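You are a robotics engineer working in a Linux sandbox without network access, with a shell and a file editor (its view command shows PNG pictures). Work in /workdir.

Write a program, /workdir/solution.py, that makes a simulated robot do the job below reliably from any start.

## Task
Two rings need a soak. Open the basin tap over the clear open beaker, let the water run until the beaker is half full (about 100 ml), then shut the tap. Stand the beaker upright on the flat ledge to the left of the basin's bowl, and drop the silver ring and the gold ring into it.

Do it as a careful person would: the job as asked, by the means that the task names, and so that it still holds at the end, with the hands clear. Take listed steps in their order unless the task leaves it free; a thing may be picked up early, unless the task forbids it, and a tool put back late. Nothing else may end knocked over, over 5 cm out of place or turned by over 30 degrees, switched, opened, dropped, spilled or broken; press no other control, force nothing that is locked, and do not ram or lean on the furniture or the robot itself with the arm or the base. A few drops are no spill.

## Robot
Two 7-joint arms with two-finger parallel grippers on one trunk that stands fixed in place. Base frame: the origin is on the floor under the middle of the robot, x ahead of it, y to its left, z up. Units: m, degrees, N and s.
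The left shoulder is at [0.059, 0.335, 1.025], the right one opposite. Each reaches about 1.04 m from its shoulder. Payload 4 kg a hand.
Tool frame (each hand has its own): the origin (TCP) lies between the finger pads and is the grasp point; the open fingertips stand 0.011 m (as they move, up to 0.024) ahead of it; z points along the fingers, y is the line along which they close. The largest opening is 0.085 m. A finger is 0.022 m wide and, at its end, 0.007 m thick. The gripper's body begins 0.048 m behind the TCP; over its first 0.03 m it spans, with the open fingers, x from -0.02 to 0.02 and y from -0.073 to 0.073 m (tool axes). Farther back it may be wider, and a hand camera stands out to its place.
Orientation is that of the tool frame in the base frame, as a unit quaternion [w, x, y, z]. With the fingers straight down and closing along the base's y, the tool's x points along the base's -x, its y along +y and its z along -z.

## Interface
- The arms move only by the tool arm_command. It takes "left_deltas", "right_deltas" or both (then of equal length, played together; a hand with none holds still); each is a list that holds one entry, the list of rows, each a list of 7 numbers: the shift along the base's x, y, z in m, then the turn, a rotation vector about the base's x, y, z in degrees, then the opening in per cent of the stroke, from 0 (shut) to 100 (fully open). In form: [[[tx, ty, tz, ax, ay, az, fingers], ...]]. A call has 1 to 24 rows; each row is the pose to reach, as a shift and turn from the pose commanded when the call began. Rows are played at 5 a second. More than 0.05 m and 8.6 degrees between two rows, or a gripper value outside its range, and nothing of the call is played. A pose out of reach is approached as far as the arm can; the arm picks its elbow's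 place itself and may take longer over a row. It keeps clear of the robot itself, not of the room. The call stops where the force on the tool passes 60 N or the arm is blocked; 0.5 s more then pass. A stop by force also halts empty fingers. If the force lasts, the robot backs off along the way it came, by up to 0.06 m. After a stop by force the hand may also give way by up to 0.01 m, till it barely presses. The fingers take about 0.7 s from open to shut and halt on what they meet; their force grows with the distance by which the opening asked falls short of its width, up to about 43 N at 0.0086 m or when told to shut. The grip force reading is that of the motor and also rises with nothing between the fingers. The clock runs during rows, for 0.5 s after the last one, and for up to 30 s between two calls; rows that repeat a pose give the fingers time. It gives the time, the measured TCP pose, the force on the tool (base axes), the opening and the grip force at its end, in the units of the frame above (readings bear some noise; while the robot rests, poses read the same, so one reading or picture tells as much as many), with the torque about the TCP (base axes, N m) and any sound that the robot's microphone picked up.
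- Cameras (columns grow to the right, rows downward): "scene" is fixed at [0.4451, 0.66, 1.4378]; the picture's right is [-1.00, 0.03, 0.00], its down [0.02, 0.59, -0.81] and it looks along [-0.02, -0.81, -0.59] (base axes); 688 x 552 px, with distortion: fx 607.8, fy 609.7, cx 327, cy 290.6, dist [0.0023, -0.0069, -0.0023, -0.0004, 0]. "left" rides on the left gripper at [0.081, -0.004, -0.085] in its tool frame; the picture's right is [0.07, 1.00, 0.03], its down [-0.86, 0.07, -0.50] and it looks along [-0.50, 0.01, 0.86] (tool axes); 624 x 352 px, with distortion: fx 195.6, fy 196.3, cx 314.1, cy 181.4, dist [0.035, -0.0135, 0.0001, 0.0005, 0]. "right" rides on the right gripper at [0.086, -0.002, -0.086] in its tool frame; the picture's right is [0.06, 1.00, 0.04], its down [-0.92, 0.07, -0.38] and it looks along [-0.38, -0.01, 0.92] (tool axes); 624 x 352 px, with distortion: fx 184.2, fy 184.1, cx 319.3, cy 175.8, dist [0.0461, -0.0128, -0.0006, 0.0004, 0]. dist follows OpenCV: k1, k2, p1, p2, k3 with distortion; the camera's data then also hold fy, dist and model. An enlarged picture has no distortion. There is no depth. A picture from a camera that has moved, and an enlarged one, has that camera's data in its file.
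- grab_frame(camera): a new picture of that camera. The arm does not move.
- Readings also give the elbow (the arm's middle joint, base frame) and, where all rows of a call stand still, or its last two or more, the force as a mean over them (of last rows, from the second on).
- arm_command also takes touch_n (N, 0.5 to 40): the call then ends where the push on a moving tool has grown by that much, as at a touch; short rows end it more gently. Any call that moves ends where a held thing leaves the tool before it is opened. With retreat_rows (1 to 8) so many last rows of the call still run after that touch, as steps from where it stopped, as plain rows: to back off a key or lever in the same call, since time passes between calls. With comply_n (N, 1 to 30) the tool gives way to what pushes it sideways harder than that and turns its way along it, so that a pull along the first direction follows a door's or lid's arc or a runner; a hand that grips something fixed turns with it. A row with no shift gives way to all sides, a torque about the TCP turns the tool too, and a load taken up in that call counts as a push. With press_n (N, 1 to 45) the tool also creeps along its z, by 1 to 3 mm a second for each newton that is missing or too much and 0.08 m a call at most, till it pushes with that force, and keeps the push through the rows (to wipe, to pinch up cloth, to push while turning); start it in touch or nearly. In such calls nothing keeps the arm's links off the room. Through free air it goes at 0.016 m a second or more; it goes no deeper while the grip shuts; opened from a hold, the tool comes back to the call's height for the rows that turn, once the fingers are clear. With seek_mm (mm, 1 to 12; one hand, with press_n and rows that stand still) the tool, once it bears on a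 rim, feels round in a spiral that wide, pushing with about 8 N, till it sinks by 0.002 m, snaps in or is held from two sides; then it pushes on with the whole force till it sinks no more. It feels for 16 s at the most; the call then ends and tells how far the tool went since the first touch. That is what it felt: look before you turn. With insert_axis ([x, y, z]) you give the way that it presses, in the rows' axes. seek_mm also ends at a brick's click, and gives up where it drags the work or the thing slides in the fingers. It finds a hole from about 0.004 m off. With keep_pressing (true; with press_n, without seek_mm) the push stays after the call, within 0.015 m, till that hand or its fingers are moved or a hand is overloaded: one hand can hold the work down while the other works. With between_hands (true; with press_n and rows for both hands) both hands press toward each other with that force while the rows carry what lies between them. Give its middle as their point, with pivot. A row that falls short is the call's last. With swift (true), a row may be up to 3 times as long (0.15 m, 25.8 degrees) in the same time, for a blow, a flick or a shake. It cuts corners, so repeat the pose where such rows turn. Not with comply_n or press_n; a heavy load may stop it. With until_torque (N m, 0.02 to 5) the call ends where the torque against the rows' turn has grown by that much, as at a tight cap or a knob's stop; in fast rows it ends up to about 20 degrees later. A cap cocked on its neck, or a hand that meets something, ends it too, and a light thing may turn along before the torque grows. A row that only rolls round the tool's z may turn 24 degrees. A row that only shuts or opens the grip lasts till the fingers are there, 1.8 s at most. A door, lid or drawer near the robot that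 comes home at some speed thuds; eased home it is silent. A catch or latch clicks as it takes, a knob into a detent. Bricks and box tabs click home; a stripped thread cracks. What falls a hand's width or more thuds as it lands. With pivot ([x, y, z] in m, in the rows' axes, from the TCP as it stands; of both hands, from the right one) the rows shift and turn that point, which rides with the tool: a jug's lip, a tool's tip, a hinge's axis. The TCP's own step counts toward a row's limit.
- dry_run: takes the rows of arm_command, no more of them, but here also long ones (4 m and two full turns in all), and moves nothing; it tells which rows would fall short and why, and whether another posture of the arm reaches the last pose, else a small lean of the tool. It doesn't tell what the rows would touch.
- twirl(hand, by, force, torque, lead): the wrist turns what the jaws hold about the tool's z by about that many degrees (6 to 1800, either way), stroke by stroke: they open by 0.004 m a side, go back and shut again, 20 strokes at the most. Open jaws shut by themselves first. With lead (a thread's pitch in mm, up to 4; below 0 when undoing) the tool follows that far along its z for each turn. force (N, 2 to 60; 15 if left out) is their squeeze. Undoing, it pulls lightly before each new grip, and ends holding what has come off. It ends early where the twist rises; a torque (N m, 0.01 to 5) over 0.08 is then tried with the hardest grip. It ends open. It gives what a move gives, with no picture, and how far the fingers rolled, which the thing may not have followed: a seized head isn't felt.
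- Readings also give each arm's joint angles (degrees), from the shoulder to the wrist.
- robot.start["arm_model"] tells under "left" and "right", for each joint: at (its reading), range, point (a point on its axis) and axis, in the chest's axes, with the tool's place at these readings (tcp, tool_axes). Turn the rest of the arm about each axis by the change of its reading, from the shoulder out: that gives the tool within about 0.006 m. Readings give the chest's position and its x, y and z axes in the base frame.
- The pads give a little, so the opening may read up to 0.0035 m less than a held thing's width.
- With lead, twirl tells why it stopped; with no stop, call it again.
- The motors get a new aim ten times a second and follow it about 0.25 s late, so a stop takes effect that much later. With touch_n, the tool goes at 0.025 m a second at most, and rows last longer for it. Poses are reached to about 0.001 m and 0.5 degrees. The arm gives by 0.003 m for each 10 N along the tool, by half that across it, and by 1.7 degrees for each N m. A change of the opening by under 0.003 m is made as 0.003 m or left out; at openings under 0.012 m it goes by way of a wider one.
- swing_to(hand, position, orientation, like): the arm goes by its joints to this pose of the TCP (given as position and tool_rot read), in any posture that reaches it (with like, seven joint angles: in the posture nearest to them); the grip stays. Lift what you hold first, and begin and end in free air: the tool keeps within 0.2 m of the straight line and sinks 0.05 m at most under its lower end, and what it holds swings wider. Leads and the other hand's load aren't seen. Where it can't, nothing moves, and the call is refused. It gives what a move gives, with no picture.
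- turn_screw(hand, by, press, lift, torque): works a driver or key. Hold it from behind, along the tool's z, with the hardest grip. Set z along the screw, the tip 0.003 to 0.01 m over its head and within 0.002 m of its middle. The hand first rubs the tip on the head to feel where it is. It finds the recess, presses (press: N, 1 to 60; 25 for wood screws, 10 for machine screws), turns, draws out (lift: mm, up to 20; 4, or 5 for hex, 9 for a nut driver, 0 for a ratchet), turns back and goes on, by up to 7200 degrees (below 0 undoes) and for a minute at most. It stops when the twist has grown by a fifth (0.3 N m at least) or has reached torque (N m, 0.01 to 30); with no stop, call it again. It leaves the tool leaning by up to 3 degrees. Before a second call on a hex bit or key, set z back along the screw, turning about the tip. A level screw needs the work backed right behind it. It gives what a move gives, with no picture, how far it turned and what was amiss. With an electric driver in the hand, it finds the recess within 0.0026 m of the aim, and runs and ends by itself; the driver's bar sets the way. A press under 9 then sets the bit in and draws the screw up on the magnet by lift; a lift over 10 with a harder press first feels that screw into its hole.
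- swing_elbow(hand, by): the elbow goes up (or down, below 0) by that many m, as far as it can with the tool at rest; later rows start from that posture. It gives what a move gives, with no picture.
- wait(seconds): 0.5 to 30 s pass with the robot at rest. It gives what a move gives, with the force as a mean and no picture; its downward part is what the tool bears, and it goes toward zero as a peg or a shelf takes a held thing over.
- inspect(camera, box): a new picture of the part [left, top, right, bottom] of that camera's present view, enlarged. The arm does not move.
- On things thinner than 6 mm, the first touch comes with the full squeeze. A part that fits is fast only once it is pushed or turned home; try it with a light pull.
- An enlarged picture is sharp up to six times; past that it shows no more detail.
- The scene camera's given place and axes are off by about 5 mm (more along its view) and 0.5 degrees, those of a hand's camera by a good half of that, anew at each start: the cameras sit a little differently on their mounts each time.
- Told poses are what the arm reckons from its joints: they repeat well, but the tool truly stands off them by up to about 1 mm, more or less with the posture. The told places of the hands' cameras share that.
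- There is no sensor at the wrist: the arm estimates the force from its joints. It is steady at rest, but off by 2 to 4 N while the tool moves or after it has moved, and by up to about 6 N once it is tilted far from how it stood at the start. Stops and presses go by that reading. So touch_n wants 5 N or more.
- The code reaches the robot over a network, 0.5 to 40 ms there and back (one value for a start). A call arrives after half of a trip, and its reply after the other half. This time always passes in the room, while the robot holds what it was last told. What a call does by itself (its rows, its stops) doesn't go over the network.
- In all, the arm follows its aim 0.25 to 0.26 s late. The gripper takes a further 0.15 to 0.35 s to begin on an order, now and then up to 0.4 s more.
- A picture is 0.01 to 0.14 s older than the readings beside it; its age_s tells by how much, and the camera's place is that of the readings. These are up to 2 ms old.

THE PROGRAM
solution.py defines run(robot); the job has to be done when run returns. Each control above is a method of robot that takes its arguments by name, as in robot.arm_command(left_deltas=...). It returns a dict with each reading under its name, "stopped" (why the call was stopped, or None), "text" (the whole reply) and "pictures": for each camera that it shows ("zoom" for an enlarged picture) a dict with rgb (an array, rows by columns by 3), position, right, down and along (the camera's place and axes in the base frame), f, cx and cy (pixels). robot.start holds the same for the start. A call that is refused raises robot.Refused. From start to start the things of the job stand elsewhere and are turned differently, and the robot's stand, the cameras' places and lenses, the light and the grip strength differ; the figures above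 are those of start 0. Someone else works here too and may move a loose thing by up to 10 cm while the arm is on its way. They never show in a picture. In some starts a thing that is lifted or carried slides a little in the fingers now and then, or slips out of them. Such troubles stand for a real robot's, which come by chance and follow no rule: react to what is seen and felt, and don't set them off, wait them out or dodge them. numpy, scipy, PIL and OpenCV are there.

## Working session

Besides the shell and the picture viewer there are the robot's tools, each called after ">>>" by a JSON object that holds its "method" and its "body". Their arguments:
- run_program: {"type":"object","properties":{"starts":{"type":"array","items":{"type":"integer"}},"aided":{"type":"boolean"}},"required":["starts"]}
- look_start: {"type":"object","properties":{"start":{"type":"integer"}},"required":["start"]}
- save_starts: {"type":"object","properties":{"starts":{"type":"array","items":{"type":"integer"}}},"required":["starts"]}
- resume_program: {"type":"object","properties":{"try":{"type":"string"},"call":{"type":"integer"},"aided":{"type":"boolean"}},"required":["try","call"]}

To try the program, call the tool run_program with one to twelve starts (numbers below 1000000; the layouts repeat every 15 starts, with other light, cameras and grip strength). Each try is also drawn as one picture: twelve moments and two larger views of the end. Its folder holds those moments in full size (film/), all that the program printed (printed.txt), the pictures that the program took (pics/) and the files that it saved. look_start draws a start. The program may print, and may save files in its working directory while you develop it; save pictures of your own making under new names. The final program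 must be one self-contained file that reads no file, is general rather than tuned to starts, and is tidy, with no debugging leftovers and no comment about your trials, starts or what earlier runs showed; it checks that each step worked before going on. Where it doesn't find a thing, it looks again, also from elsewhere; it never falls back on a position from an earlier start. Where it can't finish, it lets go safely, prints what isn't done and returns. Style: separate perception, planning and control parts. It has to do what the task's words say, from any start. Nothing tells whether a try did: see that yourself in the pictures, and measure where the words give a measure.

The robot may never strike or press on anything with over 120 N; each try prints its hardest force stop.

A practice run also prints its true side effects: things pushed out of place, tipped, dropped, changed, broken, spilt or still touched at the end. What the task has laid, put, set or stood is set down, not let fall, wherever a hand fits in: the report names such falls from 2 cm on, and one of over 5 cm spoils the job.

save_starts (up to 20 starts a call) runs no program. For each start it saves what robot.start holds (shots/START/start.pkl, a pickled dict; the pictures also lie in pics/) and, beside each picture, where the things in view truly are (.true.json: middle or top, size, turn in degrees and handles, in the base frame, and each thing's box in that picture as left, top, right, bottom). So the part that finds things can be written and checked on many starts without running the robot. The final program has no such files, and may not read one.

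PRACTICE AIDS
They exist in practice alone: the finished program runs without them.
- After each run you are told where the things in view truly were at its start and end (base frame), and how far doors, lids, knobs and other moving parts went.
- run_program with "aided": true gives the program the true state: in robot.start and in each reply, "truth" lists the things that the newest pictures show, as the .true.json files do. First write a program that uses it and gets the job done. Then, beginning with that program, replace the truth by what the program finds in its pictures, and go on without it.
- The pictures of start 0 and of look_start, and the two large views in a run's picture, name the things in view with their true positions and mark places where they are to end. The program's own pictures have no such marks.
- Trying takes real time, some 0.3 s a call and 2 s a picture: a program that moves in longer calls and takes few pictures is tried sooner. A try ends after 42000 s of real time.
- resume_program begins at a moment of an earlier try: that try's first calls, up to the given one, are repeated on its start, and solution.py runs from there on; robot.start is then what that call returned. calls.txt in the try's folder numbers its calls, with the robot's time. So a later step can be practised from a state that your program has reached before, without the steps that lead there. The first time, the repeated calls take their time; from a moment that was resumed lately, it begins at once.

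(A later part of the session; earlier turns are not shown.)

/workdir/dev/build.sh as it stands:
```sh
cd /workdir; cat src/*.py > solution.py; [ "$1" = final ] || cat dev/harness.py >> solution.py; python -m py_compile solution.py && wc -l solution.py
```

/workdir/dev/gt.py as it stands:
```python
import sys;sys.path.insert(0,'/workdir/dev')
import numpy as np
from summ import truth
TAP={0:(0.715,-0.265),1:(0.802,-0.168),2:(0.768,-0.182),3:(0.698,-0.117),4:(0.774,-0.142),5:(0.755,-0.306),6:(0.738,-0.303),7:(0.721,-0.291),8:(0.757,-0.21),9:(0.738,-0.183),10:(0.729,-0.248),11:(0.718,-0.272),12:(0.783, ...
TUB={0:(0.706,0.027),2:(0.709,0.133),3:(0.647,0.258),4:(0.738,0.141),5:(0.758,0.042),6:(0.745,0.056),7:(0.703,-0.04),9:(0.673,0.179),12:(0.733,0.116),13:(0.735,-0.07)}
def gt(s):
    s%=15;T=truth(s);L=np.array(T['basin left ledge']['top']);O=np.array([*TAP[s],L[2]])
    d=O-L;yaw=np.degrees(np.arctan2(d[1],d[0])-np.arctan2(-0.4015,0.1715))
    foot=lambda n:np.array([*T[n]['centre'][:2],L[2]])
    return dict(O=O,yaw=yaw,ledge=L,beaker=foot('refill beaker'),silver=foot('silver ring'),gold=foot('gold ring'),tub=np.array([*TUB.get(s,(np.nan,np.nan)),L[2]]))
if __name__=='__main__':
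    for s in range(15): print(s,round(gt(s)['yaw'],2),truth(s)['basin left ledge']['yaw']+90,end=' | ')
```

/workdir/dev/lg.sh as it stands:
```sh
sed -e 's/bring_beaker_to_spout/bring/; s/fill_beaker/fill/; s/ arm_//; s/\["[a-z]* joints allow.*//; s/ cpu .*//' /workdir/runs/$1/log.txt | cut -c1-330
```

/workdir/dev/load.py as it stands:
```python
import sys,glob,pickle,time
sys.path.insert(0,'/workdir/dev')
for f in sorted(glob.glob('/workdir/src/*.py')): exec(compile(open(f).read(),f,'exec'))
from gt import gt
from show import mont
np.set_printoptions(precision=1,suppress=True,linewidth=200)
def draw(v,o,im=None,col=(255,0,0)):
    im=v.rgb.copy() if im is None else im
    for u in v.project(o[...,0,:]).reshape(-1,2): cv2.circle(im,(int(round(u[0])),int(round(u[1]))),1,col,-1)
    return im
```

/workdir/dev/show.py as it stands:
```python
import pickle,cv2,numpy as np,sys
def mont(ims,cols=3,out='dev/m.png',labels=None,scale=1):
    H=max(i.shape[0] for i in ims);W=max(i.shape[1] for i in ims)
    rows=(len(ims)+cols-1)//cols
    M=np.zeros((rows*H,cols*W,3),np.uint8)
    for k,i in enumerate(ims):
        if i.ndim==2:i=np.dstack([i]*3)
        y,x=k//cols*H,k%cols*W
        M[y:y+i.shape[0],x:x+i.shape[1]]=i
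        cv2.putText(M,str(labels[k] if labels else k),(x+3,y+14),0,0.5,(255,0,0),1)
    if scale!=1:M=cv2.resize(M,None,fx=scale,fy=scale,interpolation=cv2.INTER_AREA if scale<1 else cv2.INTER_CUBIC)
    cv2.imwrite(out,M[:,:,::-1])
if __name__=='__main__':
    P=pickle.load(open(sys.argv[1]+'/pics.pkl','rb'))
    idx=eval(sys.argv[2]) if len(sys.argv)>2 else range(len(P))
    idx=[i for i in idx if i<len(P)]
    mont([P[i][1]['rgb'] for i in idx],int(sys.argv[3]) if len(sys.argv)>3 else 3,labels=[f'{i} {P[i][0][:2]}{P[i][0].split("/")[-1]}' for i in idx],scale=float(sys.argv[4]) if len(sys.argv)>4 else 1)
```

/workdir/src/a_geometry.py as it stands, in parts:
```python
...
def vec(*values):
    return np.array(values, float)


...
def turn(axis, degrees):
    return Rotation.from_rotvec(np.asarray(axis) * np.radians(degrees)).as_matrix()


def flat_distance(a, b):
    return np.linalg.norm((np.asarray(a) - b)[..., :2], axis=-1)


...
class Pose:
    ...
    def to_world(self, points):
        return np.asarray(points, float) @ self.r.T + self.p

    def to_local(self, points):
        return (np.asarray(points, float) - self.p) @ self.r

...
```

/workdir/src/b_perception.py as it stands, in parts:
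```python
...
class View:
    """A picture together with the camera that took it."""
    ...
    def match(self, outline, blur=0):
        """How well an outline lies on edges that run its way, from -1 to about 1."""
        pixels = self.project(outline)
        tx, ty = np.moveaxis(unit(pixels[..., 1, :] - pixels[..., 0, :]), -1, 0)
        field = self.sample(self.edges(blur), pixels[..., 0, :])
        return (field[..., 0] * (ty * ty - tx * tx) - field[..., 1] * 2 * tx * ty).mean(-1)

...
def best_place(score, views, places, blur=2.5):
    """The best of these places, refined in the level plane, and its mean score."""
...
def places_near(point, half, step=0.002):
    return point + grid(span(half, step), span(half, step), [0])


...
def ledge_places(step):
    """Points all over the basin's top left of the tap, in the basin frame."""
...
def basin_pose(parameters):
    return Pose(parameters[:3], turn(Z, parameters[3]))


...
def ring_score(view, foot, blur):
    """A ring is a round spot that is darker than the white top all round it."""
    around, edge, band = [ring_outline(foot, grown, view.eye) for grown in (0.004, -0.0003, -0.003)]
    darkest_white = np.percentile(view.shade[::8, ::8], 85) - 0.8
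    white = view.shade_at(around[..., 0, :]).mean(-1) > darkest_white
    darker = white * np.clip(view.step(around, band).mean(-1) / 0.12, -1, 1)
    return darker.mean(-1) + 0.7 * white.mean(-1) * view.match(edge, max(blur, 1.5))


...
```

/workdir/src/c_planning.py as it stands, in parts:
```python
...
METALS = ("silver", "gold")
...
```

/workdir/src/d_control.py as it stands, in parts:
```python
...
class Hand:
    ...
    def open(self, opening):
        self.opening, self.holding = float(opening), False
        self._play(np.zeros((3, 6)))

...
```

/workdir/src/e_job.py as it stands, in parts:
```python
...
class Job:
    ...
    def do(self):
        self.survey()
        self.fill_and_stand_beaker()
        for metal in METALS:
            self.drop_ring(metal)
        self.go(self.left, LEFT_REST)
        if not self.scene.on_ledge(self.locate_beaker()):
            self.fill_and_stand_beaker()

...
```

View /workdir/dev/m.png

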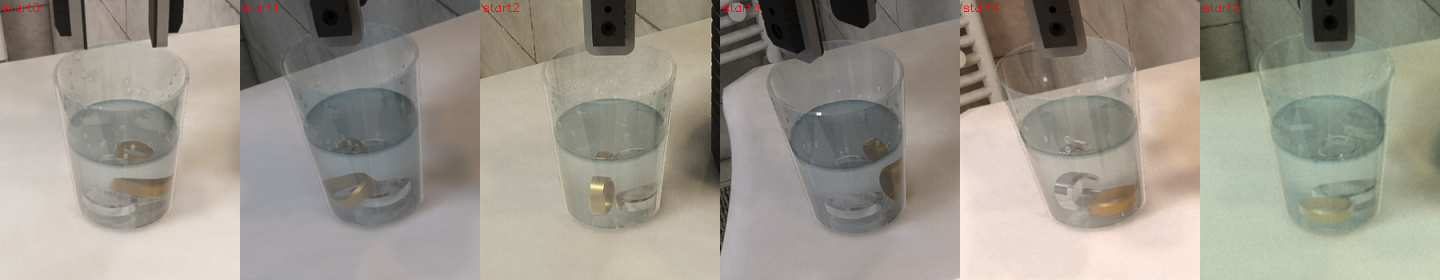

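```bash
cd /workdir && cat > dev/vol.py <<'E'
import sys,glob,re,numpy as np
np.set_printoptions(precision=1,suppress=True,linewidth=220)
V=lambda h:np.pi/3/0.0775*((24+0.0775*h)**3-24**3)/1000   # ml from h=0, mm
sl=[];fl=[]
for d in sorted(sum([glob.glob(f'/workdir/runs/{a}_start*') for a in sys.argv[1:]],[])):
    L=open(d+'/log.txt').read().split('\n');w=[];last=None;te=[]
    for l in L:
        m=re.match(r'([\d.]+) \S*let_water_run/set_lever',l)
        if m:te.append(float(m[1]))
        m=re.match(r'([\d.]+) \S*(let_water_run) wait right .* F \[.*?, .*?, (.*?)\] w',l)
        if m: last=-float(m[3])/.00981;t=float(m[1])
        m=re.match(r'   > water_seen ([\d.]+)',l)
        if m and last is not None:w.append((t,last,float(m[1])/2.67+10.4));last=None
    if len(te)!=1:print(d,te);continue
    w=np.array(w);k=w[:,2]>17
    a=np.polyfit(w[k,0]-te[0]+0.15,V(w[k,2]),1);b=np.polyfit(V(w[:,2]),w[:,1],1);res=np.abs(np.polyval(b,V(w[:,2]))-w[:,1]).max()
    print(d[-10:],'flow %.1f V0 %.1f'%tuple(a),'res',(V(w[:,2])-np.polyval(a,w[:,0]-te[0]+.15))[::2],'w/V %.2f res %.0f'%(b[0],res));fl.append(a[1])
    if res<6:sl.append(b[0])
print(np.mean(sl),np.std(sl),len(sl),np.mean(fl),'V(47.9)-V0',V(47.9)-np.mean(fl),'cap',V(80)-np.mean(fl))
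E
python dev/vol.py 008 009
```

```text
008_start0 flow 7.4 V0 18.6 res [-0.8 -0.5  0.1  0.1] w/V 1.06 res 3
009_start0 flow 5.5 V0 15.7 res [ 1.3  0.4  0.  -0.3 -0.7 -0. ] w/V 0.93 res 2
009_start1 flow 4.0 V0 11.9 res [ 3.1  1.   1.2 -0.5  0.1 -1.1 -0.3 -0.   0.5] w/V 1.19 res 4
009_start2 flow 3.9 V0 10.9 res [ 3.8  1.5 -0.1  0.1 -0.5 -0.8  0.  -0.4  0.7] w/V 1.11 res 3
009_start3 flow 4.6 V0 15.6 res [ 1.9  1.3 -0.5 -0.9  0.1 -0.7 -0.1  1.4] w/V 1.22 res 4
009_start4 flow 4.4 V0 10.6 res [ 4.3  2.   1.6 -1.  -1.4 -1.3  0.7  0.4] w/V 1.17 res 5
009_start5 flow 5.6 V0 14.4 res [ 1.5  0.4  0.2  0.2 -1.   0.7] w/V 1.09 res 4
1.1094174982600147 0.09072146320788067 7 13.96780787101576 V(47.9)-V0 86.80831449697193 cap 171.4146424641745
```

```bash
cd /workdir && sh dev/lg.sh 009_start2 | grep -B1 beaker_score | grep -v '^--' | cut -c1-150 | paste - - | sed 's/None //; s/  *> best_place//' | awk '{print $1,$3,$4,$6,$7,$NF}' | sed 's/.*\///' ; sh dev/lg.sh 009_start5 | grep -B1 -E "ring_score|beaker_score" | grep -v -E '^--|metal' | sed 's/None .*\///; s/  *> best_place//' | tr '\n' ' ' | sed 's/\([a-z_]* PIC\)/\n\1/g'
```

```text
locate_beaker 6 right [0.592 0.1743 0.7567
still_there 7 right [0.5913 0.1729 0.7183
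still_there 8 right [0.5901 0.1726 0.7372
locate_beaker 41 right [0.5892 0.1418 0.7547
locate_beaker 47 right [0.5882 0.1401 0.6915
release_ring_over_beaker 49 left [0.5894 0.1398 0.57
locate_beaker 56 right [0.5888 0.1406 0.9176
release_ring_over_beaker 58 left [0.5893 0.1381 0.6329
locate_beaker 60 right [0.588 0.1403 0.9348

locate_beaker PIC 6 right  beaker_score [0.5823 0.0552 0.8255] 0.8045 
still_there PIC 7 right  beaker_score [0.5822 0.0517 0.8255] 0.7657 
still_there PIC 8 right  beaker_score [0.5827 0.0517 0.8255] 0.6504 
note_rings PIC 30 left  ring_score [0.6825 0.1825 0.8253] 1.6391  ring_score [0.5582 0.183  0.8253] 1.5544 
locate_beaker PIC 35 right  beaker_score [0.6217 0.0725 0.8253] 0.8465 
note_rings PIC 36 left  ring_score [0.6834 0.1814 0.8253] 1.6537  ring_score [0.5617 0.1814 0.8253] 1.2891 
still_there PIC 39 left  ring_score [0.5633 0.1835 0.8253] 1.1575 
still_there PIC 40 left  ring_score [0.5602 0.1832 0.8253] 1.0796 
locate_beaker PIC 41 right  beaker_score [0.6212 0.0729 0.8253] 0.8619 
release_ring_over_beaker PIC 43 left  beaker_score [0.6205 0.0689 0.8253] 0.6556 
note_rings PIC 45 left  ring_score [0.6835 0.182  0.8253] 1.6609  ring_score [ 0.5038 -0.0313  0.8253] 0.7529 
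still_there PIC 48 left  ring_score [0.6867 0.1836 0.8253] 1.617 
still_there PIC 49 left  ring_score [0.6847 0.1828 0.8253] 1.5716 
locate_beaker PIC 50 right  beaker_score [0.6208 0.0719 0.8253] 0.8321 
release_ring_over_beaker PIC 52 left  beaker_score [0.6209 0.0711 0.8253] 0.6192 
locate_beaker PIC 54 right  beaker_score [0.6202 0.0719 0.8253] 0.8236 
```

```bash
cd /workdir && cat > dev/pp.py <<'E'
exec(open('/workdir/dev/load.py').read())
ims=[];lab=[]
for a in sys.argv[3:]:
    d,idx=a.split(':');P=pickle.load(open(f'runs/{d}/pics.pkl','rb'))
    for i in eval('['+idx+']'): ims.append(P[i][1]['rgb']);lab.append(f"{d} {i} {P[i][0].split('/')[-1]}")
mont(ims,int(sys.argv[1]),labels=lab,scale=float(sys.argv[2]))
E
python dev/pp.py 3 .75 009_start2:48,49 009_start5:8,36,39,40
```

```text
(no output)
```

View /workdir/dev/m.png

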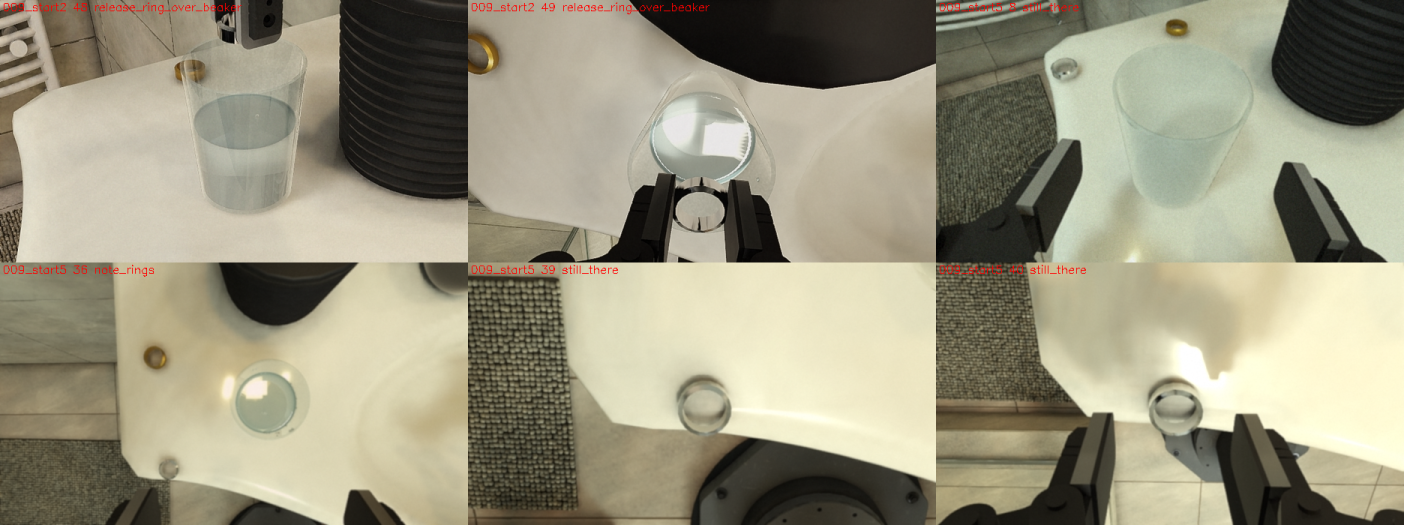

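```bash
cd /workdir && python - <<'E'
s=open('src/b_perception.py').read()
s=s.replace('''    return darker.mean(-1) + 0.7 * white.mean(-1) * view.match(edge, max(blur, 1.5))
''','''    share = white.mean(-1)
    fit = darker.mean(-1) + 0.7 * share * view.match(edge, max(blur, 1.5))
    return fit / np.maximum(share, 0.75)
''').replace('''darker than the white top all round it."""''','''darker than the white top, which may end beside it."""''')
open('src/b_perception.py','w').write(s)
E
cat > dev/bench.py <<'E'
exec(open('/workdir/dev/load.py').read())
from multiprocessing import Pool
cv2.setNumThreads(1)
N={'refill beaker':'beaker','silver ring':'silver','gold ring':'gold'}
def one(d):
    P=pickle.load(open(d+'/pics.pkl','rb'));R=[];T={};rng=np.random.default_rng(0)
    for i,(n,p) in enumerate(P):
        if 'basin' not in p: continue
        B=basin_pose(p['basin']);v=View(p,p['corr']);tag=f"{d.split('/')[-1]}:{i}"
        for t in p['truth'] or []:
            if t['name'] in N: T[N[t['name']]]=vec(*t['centre'][:2],B.p[2])
        def local(kind,score,views,name,others=()):
            f,s=best_place(score,views,places_near(T[name],.012,.001));R.append((kind+'+',s,np.linalg.norm(f-T[name])*1000,tag))
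            for k in range(5):
                c=T[name]+turn(Z,rng.uniform(0,360))@X*rng.uniform(.035,.06)
                if all(flat_distance(c,T[o])>.035 for o in others if o in T): R.append((kind+'-',best_place(score,views,places_near(c,.015,.001))[1],0,tag))
        def wide(kind,score,step,names):
            pl=B.to_world(ledge_places(step))
            for m in names:
                f,s=best_place(score,[v],pl[flat_distance(pl,T[m])<.012]);R.append((kind+'+',s,np.linalg.norm(f-T[m])*1000,tag));pl=pl[flat_distance(pl,T[m])>.02]
            if kind=='ring wide' and 'beaker' in p['things']: pl=pl[flat_distance(pl,T['beaker'])>.0325]
            R.append((kind+'-',best_place(score,[v],pl)[1],0,tag))
        try:
            if n.endswith('locate_beaker'): wide('beaker wide',beaker_score,.003,['beaker'])
            elif n.endswith('note_rings'): wide('ring wide',ring_score,.002,[m for m in METALS if flat_distance(T[m],T['beaker'])>.035 and ('drop_ring' not in n or m in p['things'])])
            elif n.endswith('still_there') and n[0]=='r': local('beaker near',beaker_score,[v],'beaker')
            elif n.endswith('still_there'): local('ring near',ring_score,[v],min(METALS,key=lambda m:flat_distance(T[m],p['tool'][0])),METALS+('beaker',))
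            elif n.endswith('over_beaker') and n[0]=='l': local('beaker both',beaker_score,[v,View(P[i-1][1],P[i-1][1]['corr'])],'beaker')
        except (KeyError,ValueError) as e: print(tag,repr(e))
    return R
D=sorted(sum([glob.glob(f'/workdir/runs/{a}_start*') for a in sys.argv[1:]],[]))
R=sum(Pool(4).map(one,D),[])
for k in sorted({r[0] for r in R}):
    Q=sorted([r for r in R if r[0]==k],key=lambda r:r[1]*(1 if k[-1]=='+' else -1));e=max(Q,key=lambda r:r[2])
    print(k,len(Q),*[f'{r[1]:.2f}({r[3]})' for r in Q[:3]],f'med {Q[len(Q)//2][1]:.2f}',f'err {e[2]:.1f}({e[3]}) mean {np.mean([r[2] for r in Q]):.1f}' if k[-1]=='+' else '')
E
nproc; time python dev/bench.py 009; sh dev/build.sh
```

```text
2
beaker both+ 12 0.57(009_start2:49) 0.60(009_start3:46) 0.62(009_start5:52) med 0.68 err 4.7(009_start3:46) mean 2.3
beaker both- 60 0.26(009_start1:58) 0.26(009_start4:52) 0.25(009_start0:43) med 0.12 
beaker near+ 12 0.65(009_start5:8) 0.73(009_start2:7) 0.74(009_start2:8) med 0.86 err 3.9(009_start3:8) mean 2.2
beaker near- 60 1.00(009_start1:8) 1.00(009_start1:8) 1.00(009_start1:8) med 0.18 
beaker wide+ 30 0.69(009_start2:47) 0.75(009_start2:41) 0.76(009_start2:6) med 0.88 err 4.2(009_start2:41) mean 2.1
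beaker wide- 30 1.07(009_start1:6) 1.04(009_start0:6) 0.45(009_start3:38) med 0.38 
ring near+ 26 0.17(009_start4:44) 1.16(009_start5:39) 1.20(009_start5:40) med 1.54 err 9.1(009_start4:44) mean 2.8
ring near- 123 1.61(009_start0:49) 1.55(009_start3:52) 1.46(009_start0:48) med 0.52 
ring wide+ 32 1.36(009_start4:45) 1.39(009_start3:33) 1.40(009_start5:36) med 1.61 err 4.8(009_start3:39) mean 1.5
ring wide- 19 1.01(009_start3:48) 1.00(009_start5:45) 0.99(009_start5:36) med 0.90 
1225 solution.py
real	0m23.132s
user	0m41.172s
sys	0m3.269s
```

>>> {"method": "run_program", "body": {"starts": [6,7,8,9,10,11,12,13,14], "aided": true}}

```text
start 6: the program ran to its end; ended at 212 s after 149 calls; force stops 0; side effects: none; picture: runs/010_start6/film.png
truly, at the start (base frame, m): refill beaker middle [0.613, 0.032, 0.867], turned -58.0 degrees; basin left ledge top [0.597, 0.11, 0.827], turned -94.0 degrees; silver ring middle [0.53, 0.168, 0.831], turned 10.0 degrees; gold ring middle [0.609, 0.195, 0.831], turned -86.0 degrees; basin tap middle [0.708, -0.287, 0.932], turned to -0.0 degrees (shut 0.0, open 28.0); black tub lid middle [0.745, 0.056, 0.943], turned -85.0 degrees; basin tap heat control middle [0.738, -0.303, 0.913], turned to -24.0 degrees (shut -45.0, open 45.0); ribbed black tub middle [0.745, 0.056, 0.882], turned -85.0 degrees; tooth mug middle [0.736, -0.139, 0.88], turned -81.0 degrees; hanging caddy middle [0.8, 0.35, 1.211], turned -94.0 degrees; soap dispenser pump middle [0.729, -0.46, 0.989], slid to -0.0 (shut 0.0, open 0.013)
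truly, at the end (base frame, m): refill beaker middle [0.595, 0.069, 0.867], turned -58.0 degrees; basin left ledge top [0.597, 0.11, 0.827], turned -94.0 degrees; gold ring middle [0.595, 0.07, 0.843], turned -96.0 degrees; basin tap middle [0.708, -0.287, 0.932], turned to -0.0 degrees (shut 0.0, open 28.0); tooth mug middle [0.736, -0.139, 0.88], turned -81.0 degrees; basin tap heat control middle [0.738, -0.303, 0.913], turned to -23.8 degrees (shut -45.0, open 45.0); basin plug middle [0.716, -0.357, 0.838], turned -54.0 degrees; black tub lid middle [0.745, 0.056, 0.943], turned -85.0 degrees; ribbed black tub middle [0.745, 0.056, 0.882], turned -85.0 degrees; hanging caddy middle [0.8, 0.35, 1.211], turned -94.0 degrees; soap dispenser pump middle [0.729, -0.46, 0.989], slid to -0.0 (shut 0.0, open 0.013); soap dispenser middle [0.735, -0.47, 0.898], turned -149.0 degrees
truly, parts that move: basin tap turns from 0 (shut) to 28 (open) degrees: -0 at the start, -0 to 3.1 on the way, -0 at the end; basin tap heat control turns from -45 (shut) to 45 (open) degrees: -24 at the start, -24 to -23.8 on the way, -23.8 at the end; soap dispenser pump slides from 0 (shut) to 13 (open) mm: -0 at the start, -0 to -0 on the way, -0 at the end
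water 104.8 pics 57

start 7: the program ran to its end; ended at 212 s after 156 calls; force stops 0; side effects: none; picture: runs/010_start7/film.png
truly, at the start (base frame, m): refill beaker middle [0.53, 0.013, 0.865], turned 119.0 degrees; basin left ledge top [0.572, 0.12, 0.825], turned -93.0 degrees; silver ring middle [0.498, 0.099, 0.829], turned 106.0 degrees; gold ring middle [0.552, 0.154, 0.829], turned 65.0 degrees; basin tap middle [0.69, -0.275, 0.93], turned to -0.0 degrees (shut 0.0, open 28.0); basin tap heat control middle [0.721, -0.291, 0.911], turned to -24.0 degrees (shut -45.0, open 45.0); soap dispenser pump middle [0.723, -0.428, 0.987], slid to -0.0 (shut 0.0, open 0.013); black tub lid middle [0.703, -0.04, 0.941], turned -64.0 degrees
truly, at the end (base frame, m): refill beaker middle [0.598, 0.058, 0.865], turned 120.0 degrees; basin left ledge top [0.572, 0.12, 0.825], turned -93.0 degrees; gold ring middle [0.603, 0.046, 0.833], turned -16.0 degrees; basin tap middle [0.69, -0.276, 0.93], turned to -0.0 degrees (shut 0.0, open 28.0); black tub lid middle [0.703, -0.04, 0.941], turned -64.0 degrees; ribbed black tub middle [0.703, -0.04, 0.879], turned -64.0 degrees; tooth mug middle [0.737, -0.203, 0.878], turned -94.0 degrees; basin tap heat control middle [0.721, -0.291, 0.911], turned to -23.6 degrees (shut -45.0, open 45.0); basin plug middle [0.698, -0.349, 0.836], turned -137.0 degrees; soap dispenser pump middle [0.723, -0.428, 0.987], slid to -0.0 (shut 0.0, open 0.013); hanging caddy middle [0.772, 0.363, 1.208], turned -93.0 degrees; soap dispenser middle [0.728, -0.438, 0.896], turned -152.0 degrees
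truly, parts that move: basin tap turns from 0 (shut) to 28 (open) degrees: -0 at the start, -0 to 2.9 on the way, -0 at the end; basin tap heat control turns from -45 (shut) to 45 (open) degrees: -24 at the start, -24 to -23.2 on the way, -23.6 at the end; soap dispenser pump slides from 0 (shut) to 13 (open) mm: -0 at the start, -0 to -0 on the way, -0 at the end
water 100.8 pics 60

start 8: the program ran to its end; ended at 202 s after 147 calls; force stops 0; side effects: none; picture: runs/010_start8/film.png
truly, at the start (base frame, m): refill beaker middle [0.562, 0.086, 0.874], turned -171.0 degrees; basin left ledge top [0.585, 0.191, 0.834], turned -90.0 degrees; silver ring middle [0.531, 0.272, 0.838], turned -71.0 degrees; gold ring middle [0.576, 0.298, 0.838], turned 11.0 degrees
truly, at the end (base frame, m): refill beaker middle [0.586, 0.171, 0.874], turned -165.0 degrees; basin left ledge top [0.585, 0.191, 0.834], turned -90.0 degrees; gold ring middle [0.583, 0.166, 0.85], turned -3.0 degrees; tooth mug middle [0.721, -0.053, 0.886], turned -120.0 degrees; basin tap middle [0.726, -0.197, 0.939], turned to -0.0 degrees (shut 0.0, open 28.0); basin tap heat control middle [0.757, -0.211, 0.92], turned to -24.2 degrees (shut -45.0, open 45.0); black tub lid middle [0.722, 0.107, 0.95], turned -36.0 degrees; ribbed black tub middle [0.722, 0.107, 0.888], turned -36.0 degrees; basin plug middle [0.745, -0.284, 0.845], turned -41.0 degrees; hanging caddy middle [0.769, 0.446, 1.217], turned -90.0 degrees; soap dispenser middle [0.752, -0.412, 0.904], turned -155.0 degrees
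truly, parts that move: basin tap turns from 0 (shut) to 28 (open) degrees: -0 at the start, -0 to 3.4 on the way, -0 at the end; basin tap heat control turns from -45 (shut) to 45 (open) degrees: -24 at the start, -24.5 to -24 on the way, -24.2 at the end; soap dispenser pump slides from 0 (shut) to 13 (open) mm: -0 at the start, -0 to -0 on the way, -0 at the end
water 100.1 pics 56

start 9: the program ran to its end; ended at 215 s after 156 calls; force stops 0; side effects: none; picture: runs/010_start9/film.png
truly, at the start (base frame, m): refill beaker middle [0.52, 0.127, 0.861], turned 21.0 degrees; basin left ledge top [0.523, 0.198, 0.821], turned -84.0 degrees; silver ring middle [0.473, 0.285, 0.825], turned -167.0 degrees; gold ring middle [0.526, 0.248, 0.825], turned -135.0 degrees; hanging caddy middle [0.68, 0.471, 1.204], turned -84.0 degrees; black tub lid middle [0.673, 0.179, 0.937], turned -39.0 degrees; ribbed black tub middle [0.673, 0.179, 0.875], turned -39.0 degrees; basin tap middle [0.705, -0.173, 0.926], turned to -0.0 degrees (shut 0.0, open 28.0)
truly, at the end (base frame, m): refill beaker middle [0.531, 0.159, 0.861], turned 37.0 degrees; basin left ledge top [0.523, 0.198, 0.821], turned -84.0 degrees; gold ring middle [0.542, 0.155, 0.829], turned -89.0 degrees; basin tap middle [0.705, -0.173, 0.926], turned to -0.0 degrees (shut 0.0, open 28.0); tooth mug middle [0.739, -0.091, 0.873], turned -29.0 degrees; basin tap heat control middle [0.738, -0.183, 0.907], turned to -24.1 degrees (shut -45.0, open 45.0); black tub lid middle [0.673, 0.179, 0.937], turned -39.0 degrees; basin plug middle [0.74, -0.252, 0.832], turned -48.0 degrees; ribbed black tub middle [0.673, 0.179, 0.875], turned -39.0 degrees; hanging caddy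 middle [0.68, 0.471, 1.204], turned -84.0 degrees; soap dispenser pump middle [0.735, -0.399, 0.983], slid to -0.0 (shut 0.0, open 0.013); soap dispenser middle [0.74, -0.41, 0.891], turned -157.0 degrees
truly, parts that move: basin tap turns from 0 (shut) to 28 (open) degrees: -0 at the start, -0 to 3.1 on the way, -0 at the end; basin tap heat control turns from -45 (shut) to 45 (open) degrees: -24 at the start, -24.2 to -24 on the way, -24.1 at the end; soap dispenser pump slides from 0 (shut) to 13 (open) mm: -0 at the start, -0 to -0 on the way, -0 at the end
water 101.5 pics 60

start 10: the program ran to its end; ended at 206 s after 150 calls; force stops 0; side effects: none; picture: runs/010_start10/film.png
truly, at the start (base frame, m): refill beaker middle [0.584, 0.075, 0.876], turned -148.0 degrees; basin left ledge top [0.583, 0.163, 0.836], turned -94.0 degrees; silver ring middle [0.572, 0.248, 0.84], turned 84.0 degrees; gold ring middle [0.635, 0.263, 0.84], turned 41.0 degrees; basin tap middle [0.699, -0.233, 0.941], turned to -0.0 degrees (shut 0.0, open 28.0); black tub lid middle [0.709, 0.05, 0.952], turned -137.0 degrees
truly, at the end (base frame, m): refill beaker middle [0.581, 0.143, 0.876], turned -128.0 degrees; basin left ledge top [0.583, 0.163, 0.836], turned -94.0 degrees; gold ring middle [0.571, 0.15, 0.852], turned 71.0 degrees; basin tap middle [0.699, -0.233, 0.941], turned to -0.0 degrees (shut 0.0, open 28.0); tooth mug middle [0.748, -0.14, 0.888], turned -114.0 degrees; black tub lid middle [0.709, 0.05, 0.952], turned -137.0 degrees; basin tap heat control middle [0.73, -0.249, 0.922], turned to -23.6 degrees (shut -45.0, open 45.0); ribbed black tub middle [0.709, 0.05, 0.89], turned -137.0 degrees; basin plug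 middle [0.705, -0.304, 0.847], turned -63.0 degrees; hanging caddy middle [0.783, 0.406, 1.219], turned -94.0 degrees
truly, parts that move: basin tap turns from 0 (shut) to 28 (open) degrees: -0 at the start, -0 to 3.1 on the way, -0 at the end; basin tap heat control turns from -45 (shut) to 45 (open) degrees: -24 at the start, -24 to -23.5 on the way, -23.6 at the end; soap dispenser pump slides from 0 (shut) to 13 (open) mm: -0 at the start, -0 to -0 on the way, -0 at the end
water 96.8 pics 58

start 11: the program ran to its end; ended at 205 s after 149 calls; force stops 0; side effects: none; picture: runs/010_start11/film.png
truly, at the start (base frame, m): refill beaker middle [0.626, 0.125, 0.875], turned -104.0 degrees; basin left ledge top [0.592, 0.147, 0.835], turned -97.0 degrees; silver ring middle [0.603, 0.256, 0.839], turned -89.0 degrees; gold ring middle [0.648, 0.222, 0.839], turned -72.0 degrees; basin tap middle [0.688, -0.255, 0.94], turned to -0.0 degrees (shut 0.0, open 28.0)
truly, at the end (base frame, m): refill beaker middle [0.587, 0.128, 0.875], turned -94.0 degrees; basin left ledge top [0.592, 0.147, 0.835], turned -97.0 degrees; gold ring middle [0.591, 0.125, 0.849], turned -55.0 degrees; basin tap middle [0.688, -0.254, 0.94], turned to -0.0 degrees (shut 0.0, open 28.0); tooth mug middle [0.745, -0.12, 0.887], turned -84.0 degrees; basin tap heat control middle [0.718, -0.272, 0.921], turned to -24.6 degrees (shut -45.0, open 45.0); black tub lid middle [0.741, 0.037, 0.951], turned -77.0 degrees; ribbed black tub middle [0.741, 0.037, 0.889], turned -77.0 degrees; basin plug middle [0.708, -0.334, 0.846], turned -106.0 degrees; soap dispenser pump middle [0.655, -0.447, 0.997], slid to -0.0 (shut 0.0, open 0.013); soap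 dispenser middle [0.654, -0.458, 0.905], turned 174.0 degrees
truly, parts that move: basin tap turns from 0 (shut) to 28 (open) degrees: -0 at the start, -0 to 3.5 on the way, -0 at the end; basin tap heat control turns from -45 (shut) to 45 (open) degrees: -24 at the start, -24.6 to -24 on the way, -24.6 at the end; soap dispenser pump slides from 0 (shut) to 13 (open) mm: -0 at the start, -0 to -0 on the way, -0 at the end
water 104.1 pics 56

start 12: the program ran to its end; ended at 215 s after 158 calls; force stops 0; side effects: none; picture: runs/010_start12/film.png
truly, at the start (base frame, m): refill beaker middle [0.546, 0.13, 0.86], turned 75.0 degrees; basin left ledge top [0.581, 0.233, 0.82], turned -86.0 degrees; silver ring middle [0.508, 0.294, 0.824], turned 157.0 degrees; gold ring middle [0.65, 0.279, 0.824], turned -41.0 degrees; basin tap middle [0.751, -0.143, 0.925], turned to -0.0 degrees (shut 0.0, open 28.0); hanging caddy middle [0.746, 0.501, 1.203], turned -86.0 degrees; soap dispenser pump middle [0.752, -0.345, 0.982], slid to -0.0 (shut 0.0, open 0.013); basin tap heat control middle [0.783, -0.154, 0.906], turned to -24.0 degrees (shut -45.0, open 45.0); black tub lid middle [0.733, 0.116, 0.936], turned -53.0 degrees; tooth mug middle [0.787, -0.049, 0.873], turned -82.0 degrees; basin plug middle [0.769, -0.214, 0.831], turned -95.0 degrees; ribbed black tub middle [0.733, 0.116, 0.874], turned -53.0 degrees; soap dispenser middle [0.758, -0.354, 0.891], turned -149.0 degrees
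truly, at the end (base frame, m): refill beaker middle [0.569, 0.213, 0.86], turned 76.0 degrees; basin left ledge top [0.581, 0.233, 0.82], turned -86.0 degrees; gold ring middle [0.564, 0.212, 0.836], turned -22.0 degrees; basin tap middle [0.751, -0.143, 0.925], turned to -0.0 degrees (shut 0.0, open 28.0); black tub lid middle [0.733, 0.116, 0.936], turned -53.0 degrees; tooth mug middle [0.787, -0.049, 0.873], turned -82.0 degrees; basin tap heat control middle [0.783, -0.154, 0.906], turned to -24.0 degrees (shut -45.0, open 45.0); ribbed black tub middle [0.733, 0.116, 0.874], turned -53.0 degrees; basin plug middle [0.769, -0.214, 0.831], turned -95.0 degrees; soap dispenser pump middle [0.752, -0.345, 0.982], slid to -0.0 (shut 0.0, open 0.013); hanging caddy middle [0.746, 0.501, 1.203], turned -86.0 degrees; soap dispenser middle [0.758, -0.354, 0.891], turned -149.0 degrees
truly, parts that move: basin tap turns from 0 (shut) to 28 (open) degrees: -0 at the start, -0 to 2.9 on the way, -0 at the end; soap dispenser pump slides from 0 (shut) to 13 (open) mm: -0 at the start, -0 to -0 on the way, -0 at the end; basin tap heat control turns from -45 (shut) to 45 (open) degrees: -24 at the start, -24.1 to -23.9 on the way, -24 at the end
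water 98.8 pics 61

start 13: the program ran to its end; ended at 224 s after 169 calls; force stops 0; side effects: none; picture: runs/010_start13/film.png
truly, at the start (base frame, m): refill beaker middle [0.604, -0.001, 0.875], turned -64.0 degrees; basin left ledge top [0.616, 0.092, 0.835], turned -96.0 degrees; silver ring middle [0.574, 0.083, 0.839], turned 43.0 degrees; gold ring middle [0.63, 0.189, 0.839], turned -117.0 degrees; black tub lid middle [0.735, -0.07, 0.951], turned -119.0 degrees; hanging caddy middle [0.827, 0.325, 1.219], turned -96.0 degrees; ribbed black tub middle [0.735, -0.07, 0.89], turned -119.0 degrees
truly, at the end (base frame, m): refill beaker middle [0.645, 0.087, 0.875], turned -63.0 degrees; basin left ledge top [0.616, 0.092, 0.835], turned -96.0 degrees; gold ring middle [0.648, 0.076, 0.848], turned -117.0 degrees; basin tap middle [0.714, -0.309, 0.94], turned to -0.0 degrees (shut 0.0, open 28.0); tooth mug middle [0.738, -0.223, 0.888], turned -96.0 degrees; black tub lid middle [0.735, -0.07, 0.951], turned -119.0 degrees; ribbed black tub middle [0.735, -0.07, 0.89], turned -119.0 degrees; basin tap heat control middle [0.743, -0.326, 0.921], turned to -24.6 degrees (shut -45.0, open 45.0); basin plug middle [0.726, -0.389, 0.846], turned -49.0 degrees; hanging caddy middle [0.827, 0.325, 1.219], turned -96.0 degrees; soap dispenser pump middle [0.717, -0.519, 0.997], slid to -0.0 (shut 0.0, open 0.013); soap dispenser middle [0.717, -0.53, 0.906], turned 179.0 degrees
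truly, parts that move: basin tap turns from 0 (shut) to 28 (open) degrees: -0 at the start, -0 to 3.3 on the way, -0 at the end; basin tap heat control turns from -45 (shut) to 45 (open) degrees: -24 at the start, -24.6 to -24 on the way, -24.6 at the end; soap dispenser pump slides from 0 (shut) to 13 (open) mm: -0 at the start, -0 to -0 on the way, -0 at the end
water 98.8 pics 65

start 14: the program ran to its end; ended at 214 s after 148 calls; force stops 0; side effects: none; picture: runs/010_start14/film.png
truly, at the start (base frame, m): refill beaker middle [0.559, 0.196, 0.861], turned -146.0 degrees; basin left ledge top [0.544, 0.222, 0.821], turned -84.0 degrees; silver ring middle [0.51, 0.278, 0.825], turned -159.0 degrees; gold ring middle [0.565, 0.282, 0.825], turned 66.0 degrees; hanging caddy middle [0.702, 0.494, 1.204], turned -84.0 degrees; basin tap middle [0.723, -0.15, 0.926], turned to -0.0 degrees (shut 0.0, open 28.0); black tub lid middle [0.687, 0.217, 0.937], turned -98.0 degrees
truly, at the end (base frame, m): refill beaker middle [0.551, 0.162, 0.861], turned -136.0 degrees; basin left ledge top [0.544, 0.222, 0.821], turned -84.0 degrees; gold ring middle [0.552, 0.149, 0.835], turned -31.0 degrees; basin tap middle [0.723, -0.15, 0.926], turned to -0.0 degrees (shut 0.0, open 28.0); tooth mug middle [0.728, 0.042, 0.873], turned -28.0 degrees; basin tap heat control middle [0.756, -0.161, 0.907], turned to -24.2 degrees (shut -45.0, open 45.0); basin plug middle [0.752, -0.219, 0.832], turned -72.0 degrees; black tub lid middle [0.687, 0.217, 0.937], turned -98.0 degrees; ribbed black tub middle [0.687, 0.217, 0.875], turned -98.0 degrees; soap dispenser pump middle [0.771, -0.296, 0.983], slid to -0.0 (shut 0.0, open 0.013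); soap dispenser middle [0.772, -0.307, 0.891], turned -176.0 degrees; hanging caddy middle [0.702, 0.494, 1.204], turned -84.0 degrees
truly, parts that move: basin tap turns from 0 (shut) to 28 (open) degrees: -0 at the start, -0 to 3.1 on the way, -0 at the end; basin tap heat control turns from -45 (shut) to 45 (open) degrees: -24 at the start, -24.2 to -23.8 on the way, -24.2 at the end; soap dispenser pump slides from 0 (shut) to 13 (open) mm: -0 at the start, -0 to -0 on the way, -0 at the end
water 99.5 pics 57
```

```bash
cd /workdir && python dev/an.py 010 | sed 's/ W .* jump [0-9]*//'; python - <<'E'
s=open('dev/bench.py').read()
s=s.replace("if all(flat_distance(c,T[o])>.035 for o in others if o in T): R.append((kind+'-',best_place(score,views,places_near(c,.015,.001))[1],0,tag))","f,s=best_place(score,views,places_near(c,.015,.001))\n                if all(flat_distance(f,T[o])>(.035 if o=='beaker'!=name else .008) for o in others+(name,) if o in T): R.append((kind+'-',s,0,tag))")
s=s.replace("R.append((kind+'-',best_place(score,[v],pl)[1],0,tag))","f,s=best_place(score,[v],pl)\n            if all(flat_distance(f,T[m])>.008 for m in names): R.append((kind+'-',s,0,tag+str((B.to_local(f)[:2]*1000).round())))")
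open('dev/bench.py','w').write(s)
E
python dev/bench.py 009 010; python dev/vol.py 008 009 010 | tail -1;  sh dev/lg.sh 009_start4 | grep -B1 -E "ring_score" | grep -v -E '^--|metal' | sed 's/None .*\///; s/  *> best_place//' | tr '\n' ' ' | sed 's/\([a-z_]* PIC\)/\n\1/g'
```

```text
start6 basin 1.06 cam 0.69 tap 0.41 tub 0.58 bk [0.63 0.71 0.87] held 0.47 ring 1.02 1.33 chg [0.12 0.25]
start7 basin 1.21 cam 0.63 tap 0.45 tub 1.03 bk [0.09 0.71 0.74] held 0.49 ring 0.92 1.46 chg [0.05 0.07]
start8 basin 0.98 cam 0.65 tap 0.46 tub 1.21 bk [0.64 0.64 0.85] held 0.43 ring 0.92 1.39 chg [0.08 0.21]
start9 basin 1.15 cam 0.68 tap 0.42 tub 1.08 bk [0.2  0.61 0.62] held 0.47 ring 0.93 1.45 chg [0.15 0.21]
start10 basin 0.95 cam 0.5 tap 0.44 tub 1.1 bk [0.63 0.64 0.8 ] held 0.45 ring 0.95 1.36 chg [0.05 0.11]
start11 basin 1.16 cam 0.61 tap 0.41 tub 0.87 bk [0.62 0.63 0.67] held 0.48 ring 0.94 1.42 chg [0.11 0.27]
start12 basin 1.11 cam 0.61 tap 0.45 tub 1.08 bk [0.19 0.62 0.66] held 0.46 ring 0.91 1.17 chg [0.05 0.22]
start13 basin 1.1 cam 0.62 tap 0.44 tub 1.03 bk [0.61 0.65 0.9 ] held 0.48 ring 0.93 1.35 chg [0.06 0.14]
start14 basin 1.07 cam 0.67 tap 0.45 tub 1.12 bk [0.68 0.74 0.84] held 0.49 ring 1.03 1.46 chg [0.12 0.17]
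beaker both+ 30 0.57(009_start2:49) 0.60(009_start3:46) 0.61(010_start9:48) med 0.66 err 4.7(009_start3:46) mean 2.2
beaker both- 150 0.31(010_start11:53) 0.28(010_start7:48) 0.28(010_start10:55) med 0.13 
beaker near+ 33 0.65(009_start5:8) 0.65(010_start9:10) 0.68(010_start9:7) med 0.88 err 11.9(010_start9:7) mean 2.5
beaker near- 141 0.53(009_start1:7) 0.39(010_start10:7) 0.38(009_start2:7) med 0.16 
beaker wide+ 78 0.67(010_start11:42) 0.68(010_start11:51) 0.69(009_start2:47) med 0.88 err 4.2(009_start2:41) mean 2.1
beaker wide- 70 0.45(010_start12:47[-166.  445.]) 0.45(009_start3:38[-186.  402.]) 0.44(010_start12:41[-165.  445.]) med 0.40 
ring near+ 64 0.17(009_start4:44) 1.16(009_start5:39) 1.17(010_start12:46) med 1.55 err 9.1(009_start4:44) mean 2.5
ring near- 295 1.32(009_start3:52) 1.12(010_start10:51) 1.12(009_start5:48) med 0.52 
ring wide+ 78 1.36(009_start4:45) 1.39(009_start3:33) 1.39(010_start8:37) med 1.60 err 6.0(010_start6:38) mean 1.8
ring wide- 47 1.06(010_start6:38[-272.  272.]) 1.03(010_start14:47[-277.  246.]) 1.02(010_start6:47[-274.  272.]) med 0.91 
1.1269062973434938 0.07451302431173157 14 12.536923495914936 V(47.9)-V0 88.23919887207276 cap 172.84552683927532

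note_rings PIC 34 left  ring_score [0.6499 0.2874 0.8273] 1.6143  ring_score [0.5553 0.3508 0.8273] 1.406 
note_rings PIC 40 left  ring_score [0.6502 0.2871 0.8273] 1.6142  ring_score [0.5552 0.3487 0.8273] 1.4902 
still_there PIC 43 left  ring_score [0.5549 0.3503 0.8273] 1.4847 
still_there PIC 44 left  ring_score [0.573  0.3311 0.8273] 0.8452 
note_rings PIC 45 left  ring_score [0.6505 0.2872 0.8273] 1.6129  ring_score [0.6112 0.2701 0.8273] 1.3562 
still_there PIC 48 left  ring_score [0.6122 0.2697 0.8273] 1.5135 
still_there PIC 49 left  ring_score [0.6137 0.2702 0.8273] 1.4576 
note_rings PIC 54 left  ring_score [0.6502 0.2873 0.8273] 1.6087  ring_score [0.4704 0.1008 0.8273] 0.6777 
still_there PIC 57 left  ring_score [0.65   0.2871 0.8273] 1.5935 
still_there PIC 58 left  ring_score [0.6499 0.2871 0.8273] 1.6448 
```

```bash
cd /workdir && for s in 7 9 12; do echo == $s; sh dev/lg.sh 010_start$s | grep -E "take_beaker|beaker_score" | grep -v PIC | head -13 | sed 's/fill_and_stand_beaker\///; s/ F .*//; s/  *> best_place//' | tr '\n' '|'; echo; done; grep tub_score runs/010_start6/log.txt; python dev/pp.py 3 .7 010_start6:38,39,40 009_start3:52 010_start10:51 010_start14:47
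```

```text
== 7
36.8 do/take_beaker/locate_beaker/go right [0.4877, -0.1571, 0.9461]| beaker_score [0.53   0.0163 0.8262] 1.0343|38.9 do/take_beaker/close_in right [0.4951, -0.0473, 0.9487]| beaker_score [0.5451 0.0012 0.8262] 0.0924|39.7 do/take_beaker right [0.4959, -0.0477, 0.9486]|41.3 do/take_beaker/locate_beaker/go right [0.4869, -0.1569, 0.9462]| beaker_score [0.5863 0.0259 0.8262] 1.1032|43.8 do/take_beaker/close_in right [0.5319, -0.0222, 0.9484]| beaker_score [0.5887 0.025  0.8262] 0.9518|45.9 do/take_beaker/close_in right [0.5565, -0.0044, 0.8938]| beaker_score [0.5887 0.0241 0.8262] 0.9011|48.3 do/take_beaker right [0.5872, 0.0223, 0.8782]|50.5 do/take_beaker right [0.5873, 0.0223, 0.8784]|
== 9
36.7 do/take_beaker/locate_beaker/go right [0.4871, -0.087, 0.9395]| beaker_score [0.5219 0.1305 0.8191] 0.9086|39.1 do/take_beaker/close_in right [0.4863, 0.0672, 0.9409]| beaker_score [0.5067 0.1461 0.8191] 0.2|39.9 do/take_beaker right [0.4863, 0.0671, 0.9419]|41.9 do/take_beaker/locate_beaker/go right [0.4878, -0.0881, 0.9396]| beaker_score [0.5425 0.2013 0.8191] 0.7696|45.0 do/take_beaker/close_in right [0.4878, 0.1547, 0.9417]| beaker_score [0.5449 0.2018 0.8191] 0.6997|47.0 do/take_beaker/close_in right [0.5108, 0.1726, 0.8858]| beaker_score [0.5457 0.2018 0.8191] 0.6543|49.7 do/take_beaker right [0.5447, 0.2006, 0.8713]|51.7 do/take_beaker right [0.5443, 0.2006, 0.8716]|
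== 12
36.4 do/take_beaker/locate_beaker/go right [0.5335, -0.052, 0.9413]| beaker_score [0.5449 0.1337 0.8216] 1.0309|38.5 do/take_beaker/close_in right [0.508, 0.0714, 0.9447]| beaker_score [0.5571 0.1385 0.8216] 0.1924|39.5 do/take_beaker right [0.5076, 0.0719, 0.9447]|41.8 do/take_beaker/locate_beaker/go right [0.5346, -0.0512, 0.9415]| beaker_score [0.5938 0.1676 0.8216] 0.9915|45.0 do/take_beaker/close_in right [0.5569, 0.1038, 0.9441]| beaker_score [0.5957 0.1664 0.8216] 0.9245|47.2 do/take_beaker/close_in right [0.5734, 0.1291, 0.8888]| beaker_score [0.5964 0.1661 0.8216] 0.9134|49.6 do/take_beaker right [0.5947, 0.1644, 0.8735]|51.7 do/take_beaker right [0.595, 0.1636, 0.8735]|
   > best_place tub_score [0.7424 0.0559 0.8276] 0.5814 cpu 0.18
   > best_place tub_score [0.7415 0.0559 0.8281] 0.6582 cpu 0.19
   > best_place tub_score [0.7419 0.056  0.8281] 0.6591 cpu 0.19
```

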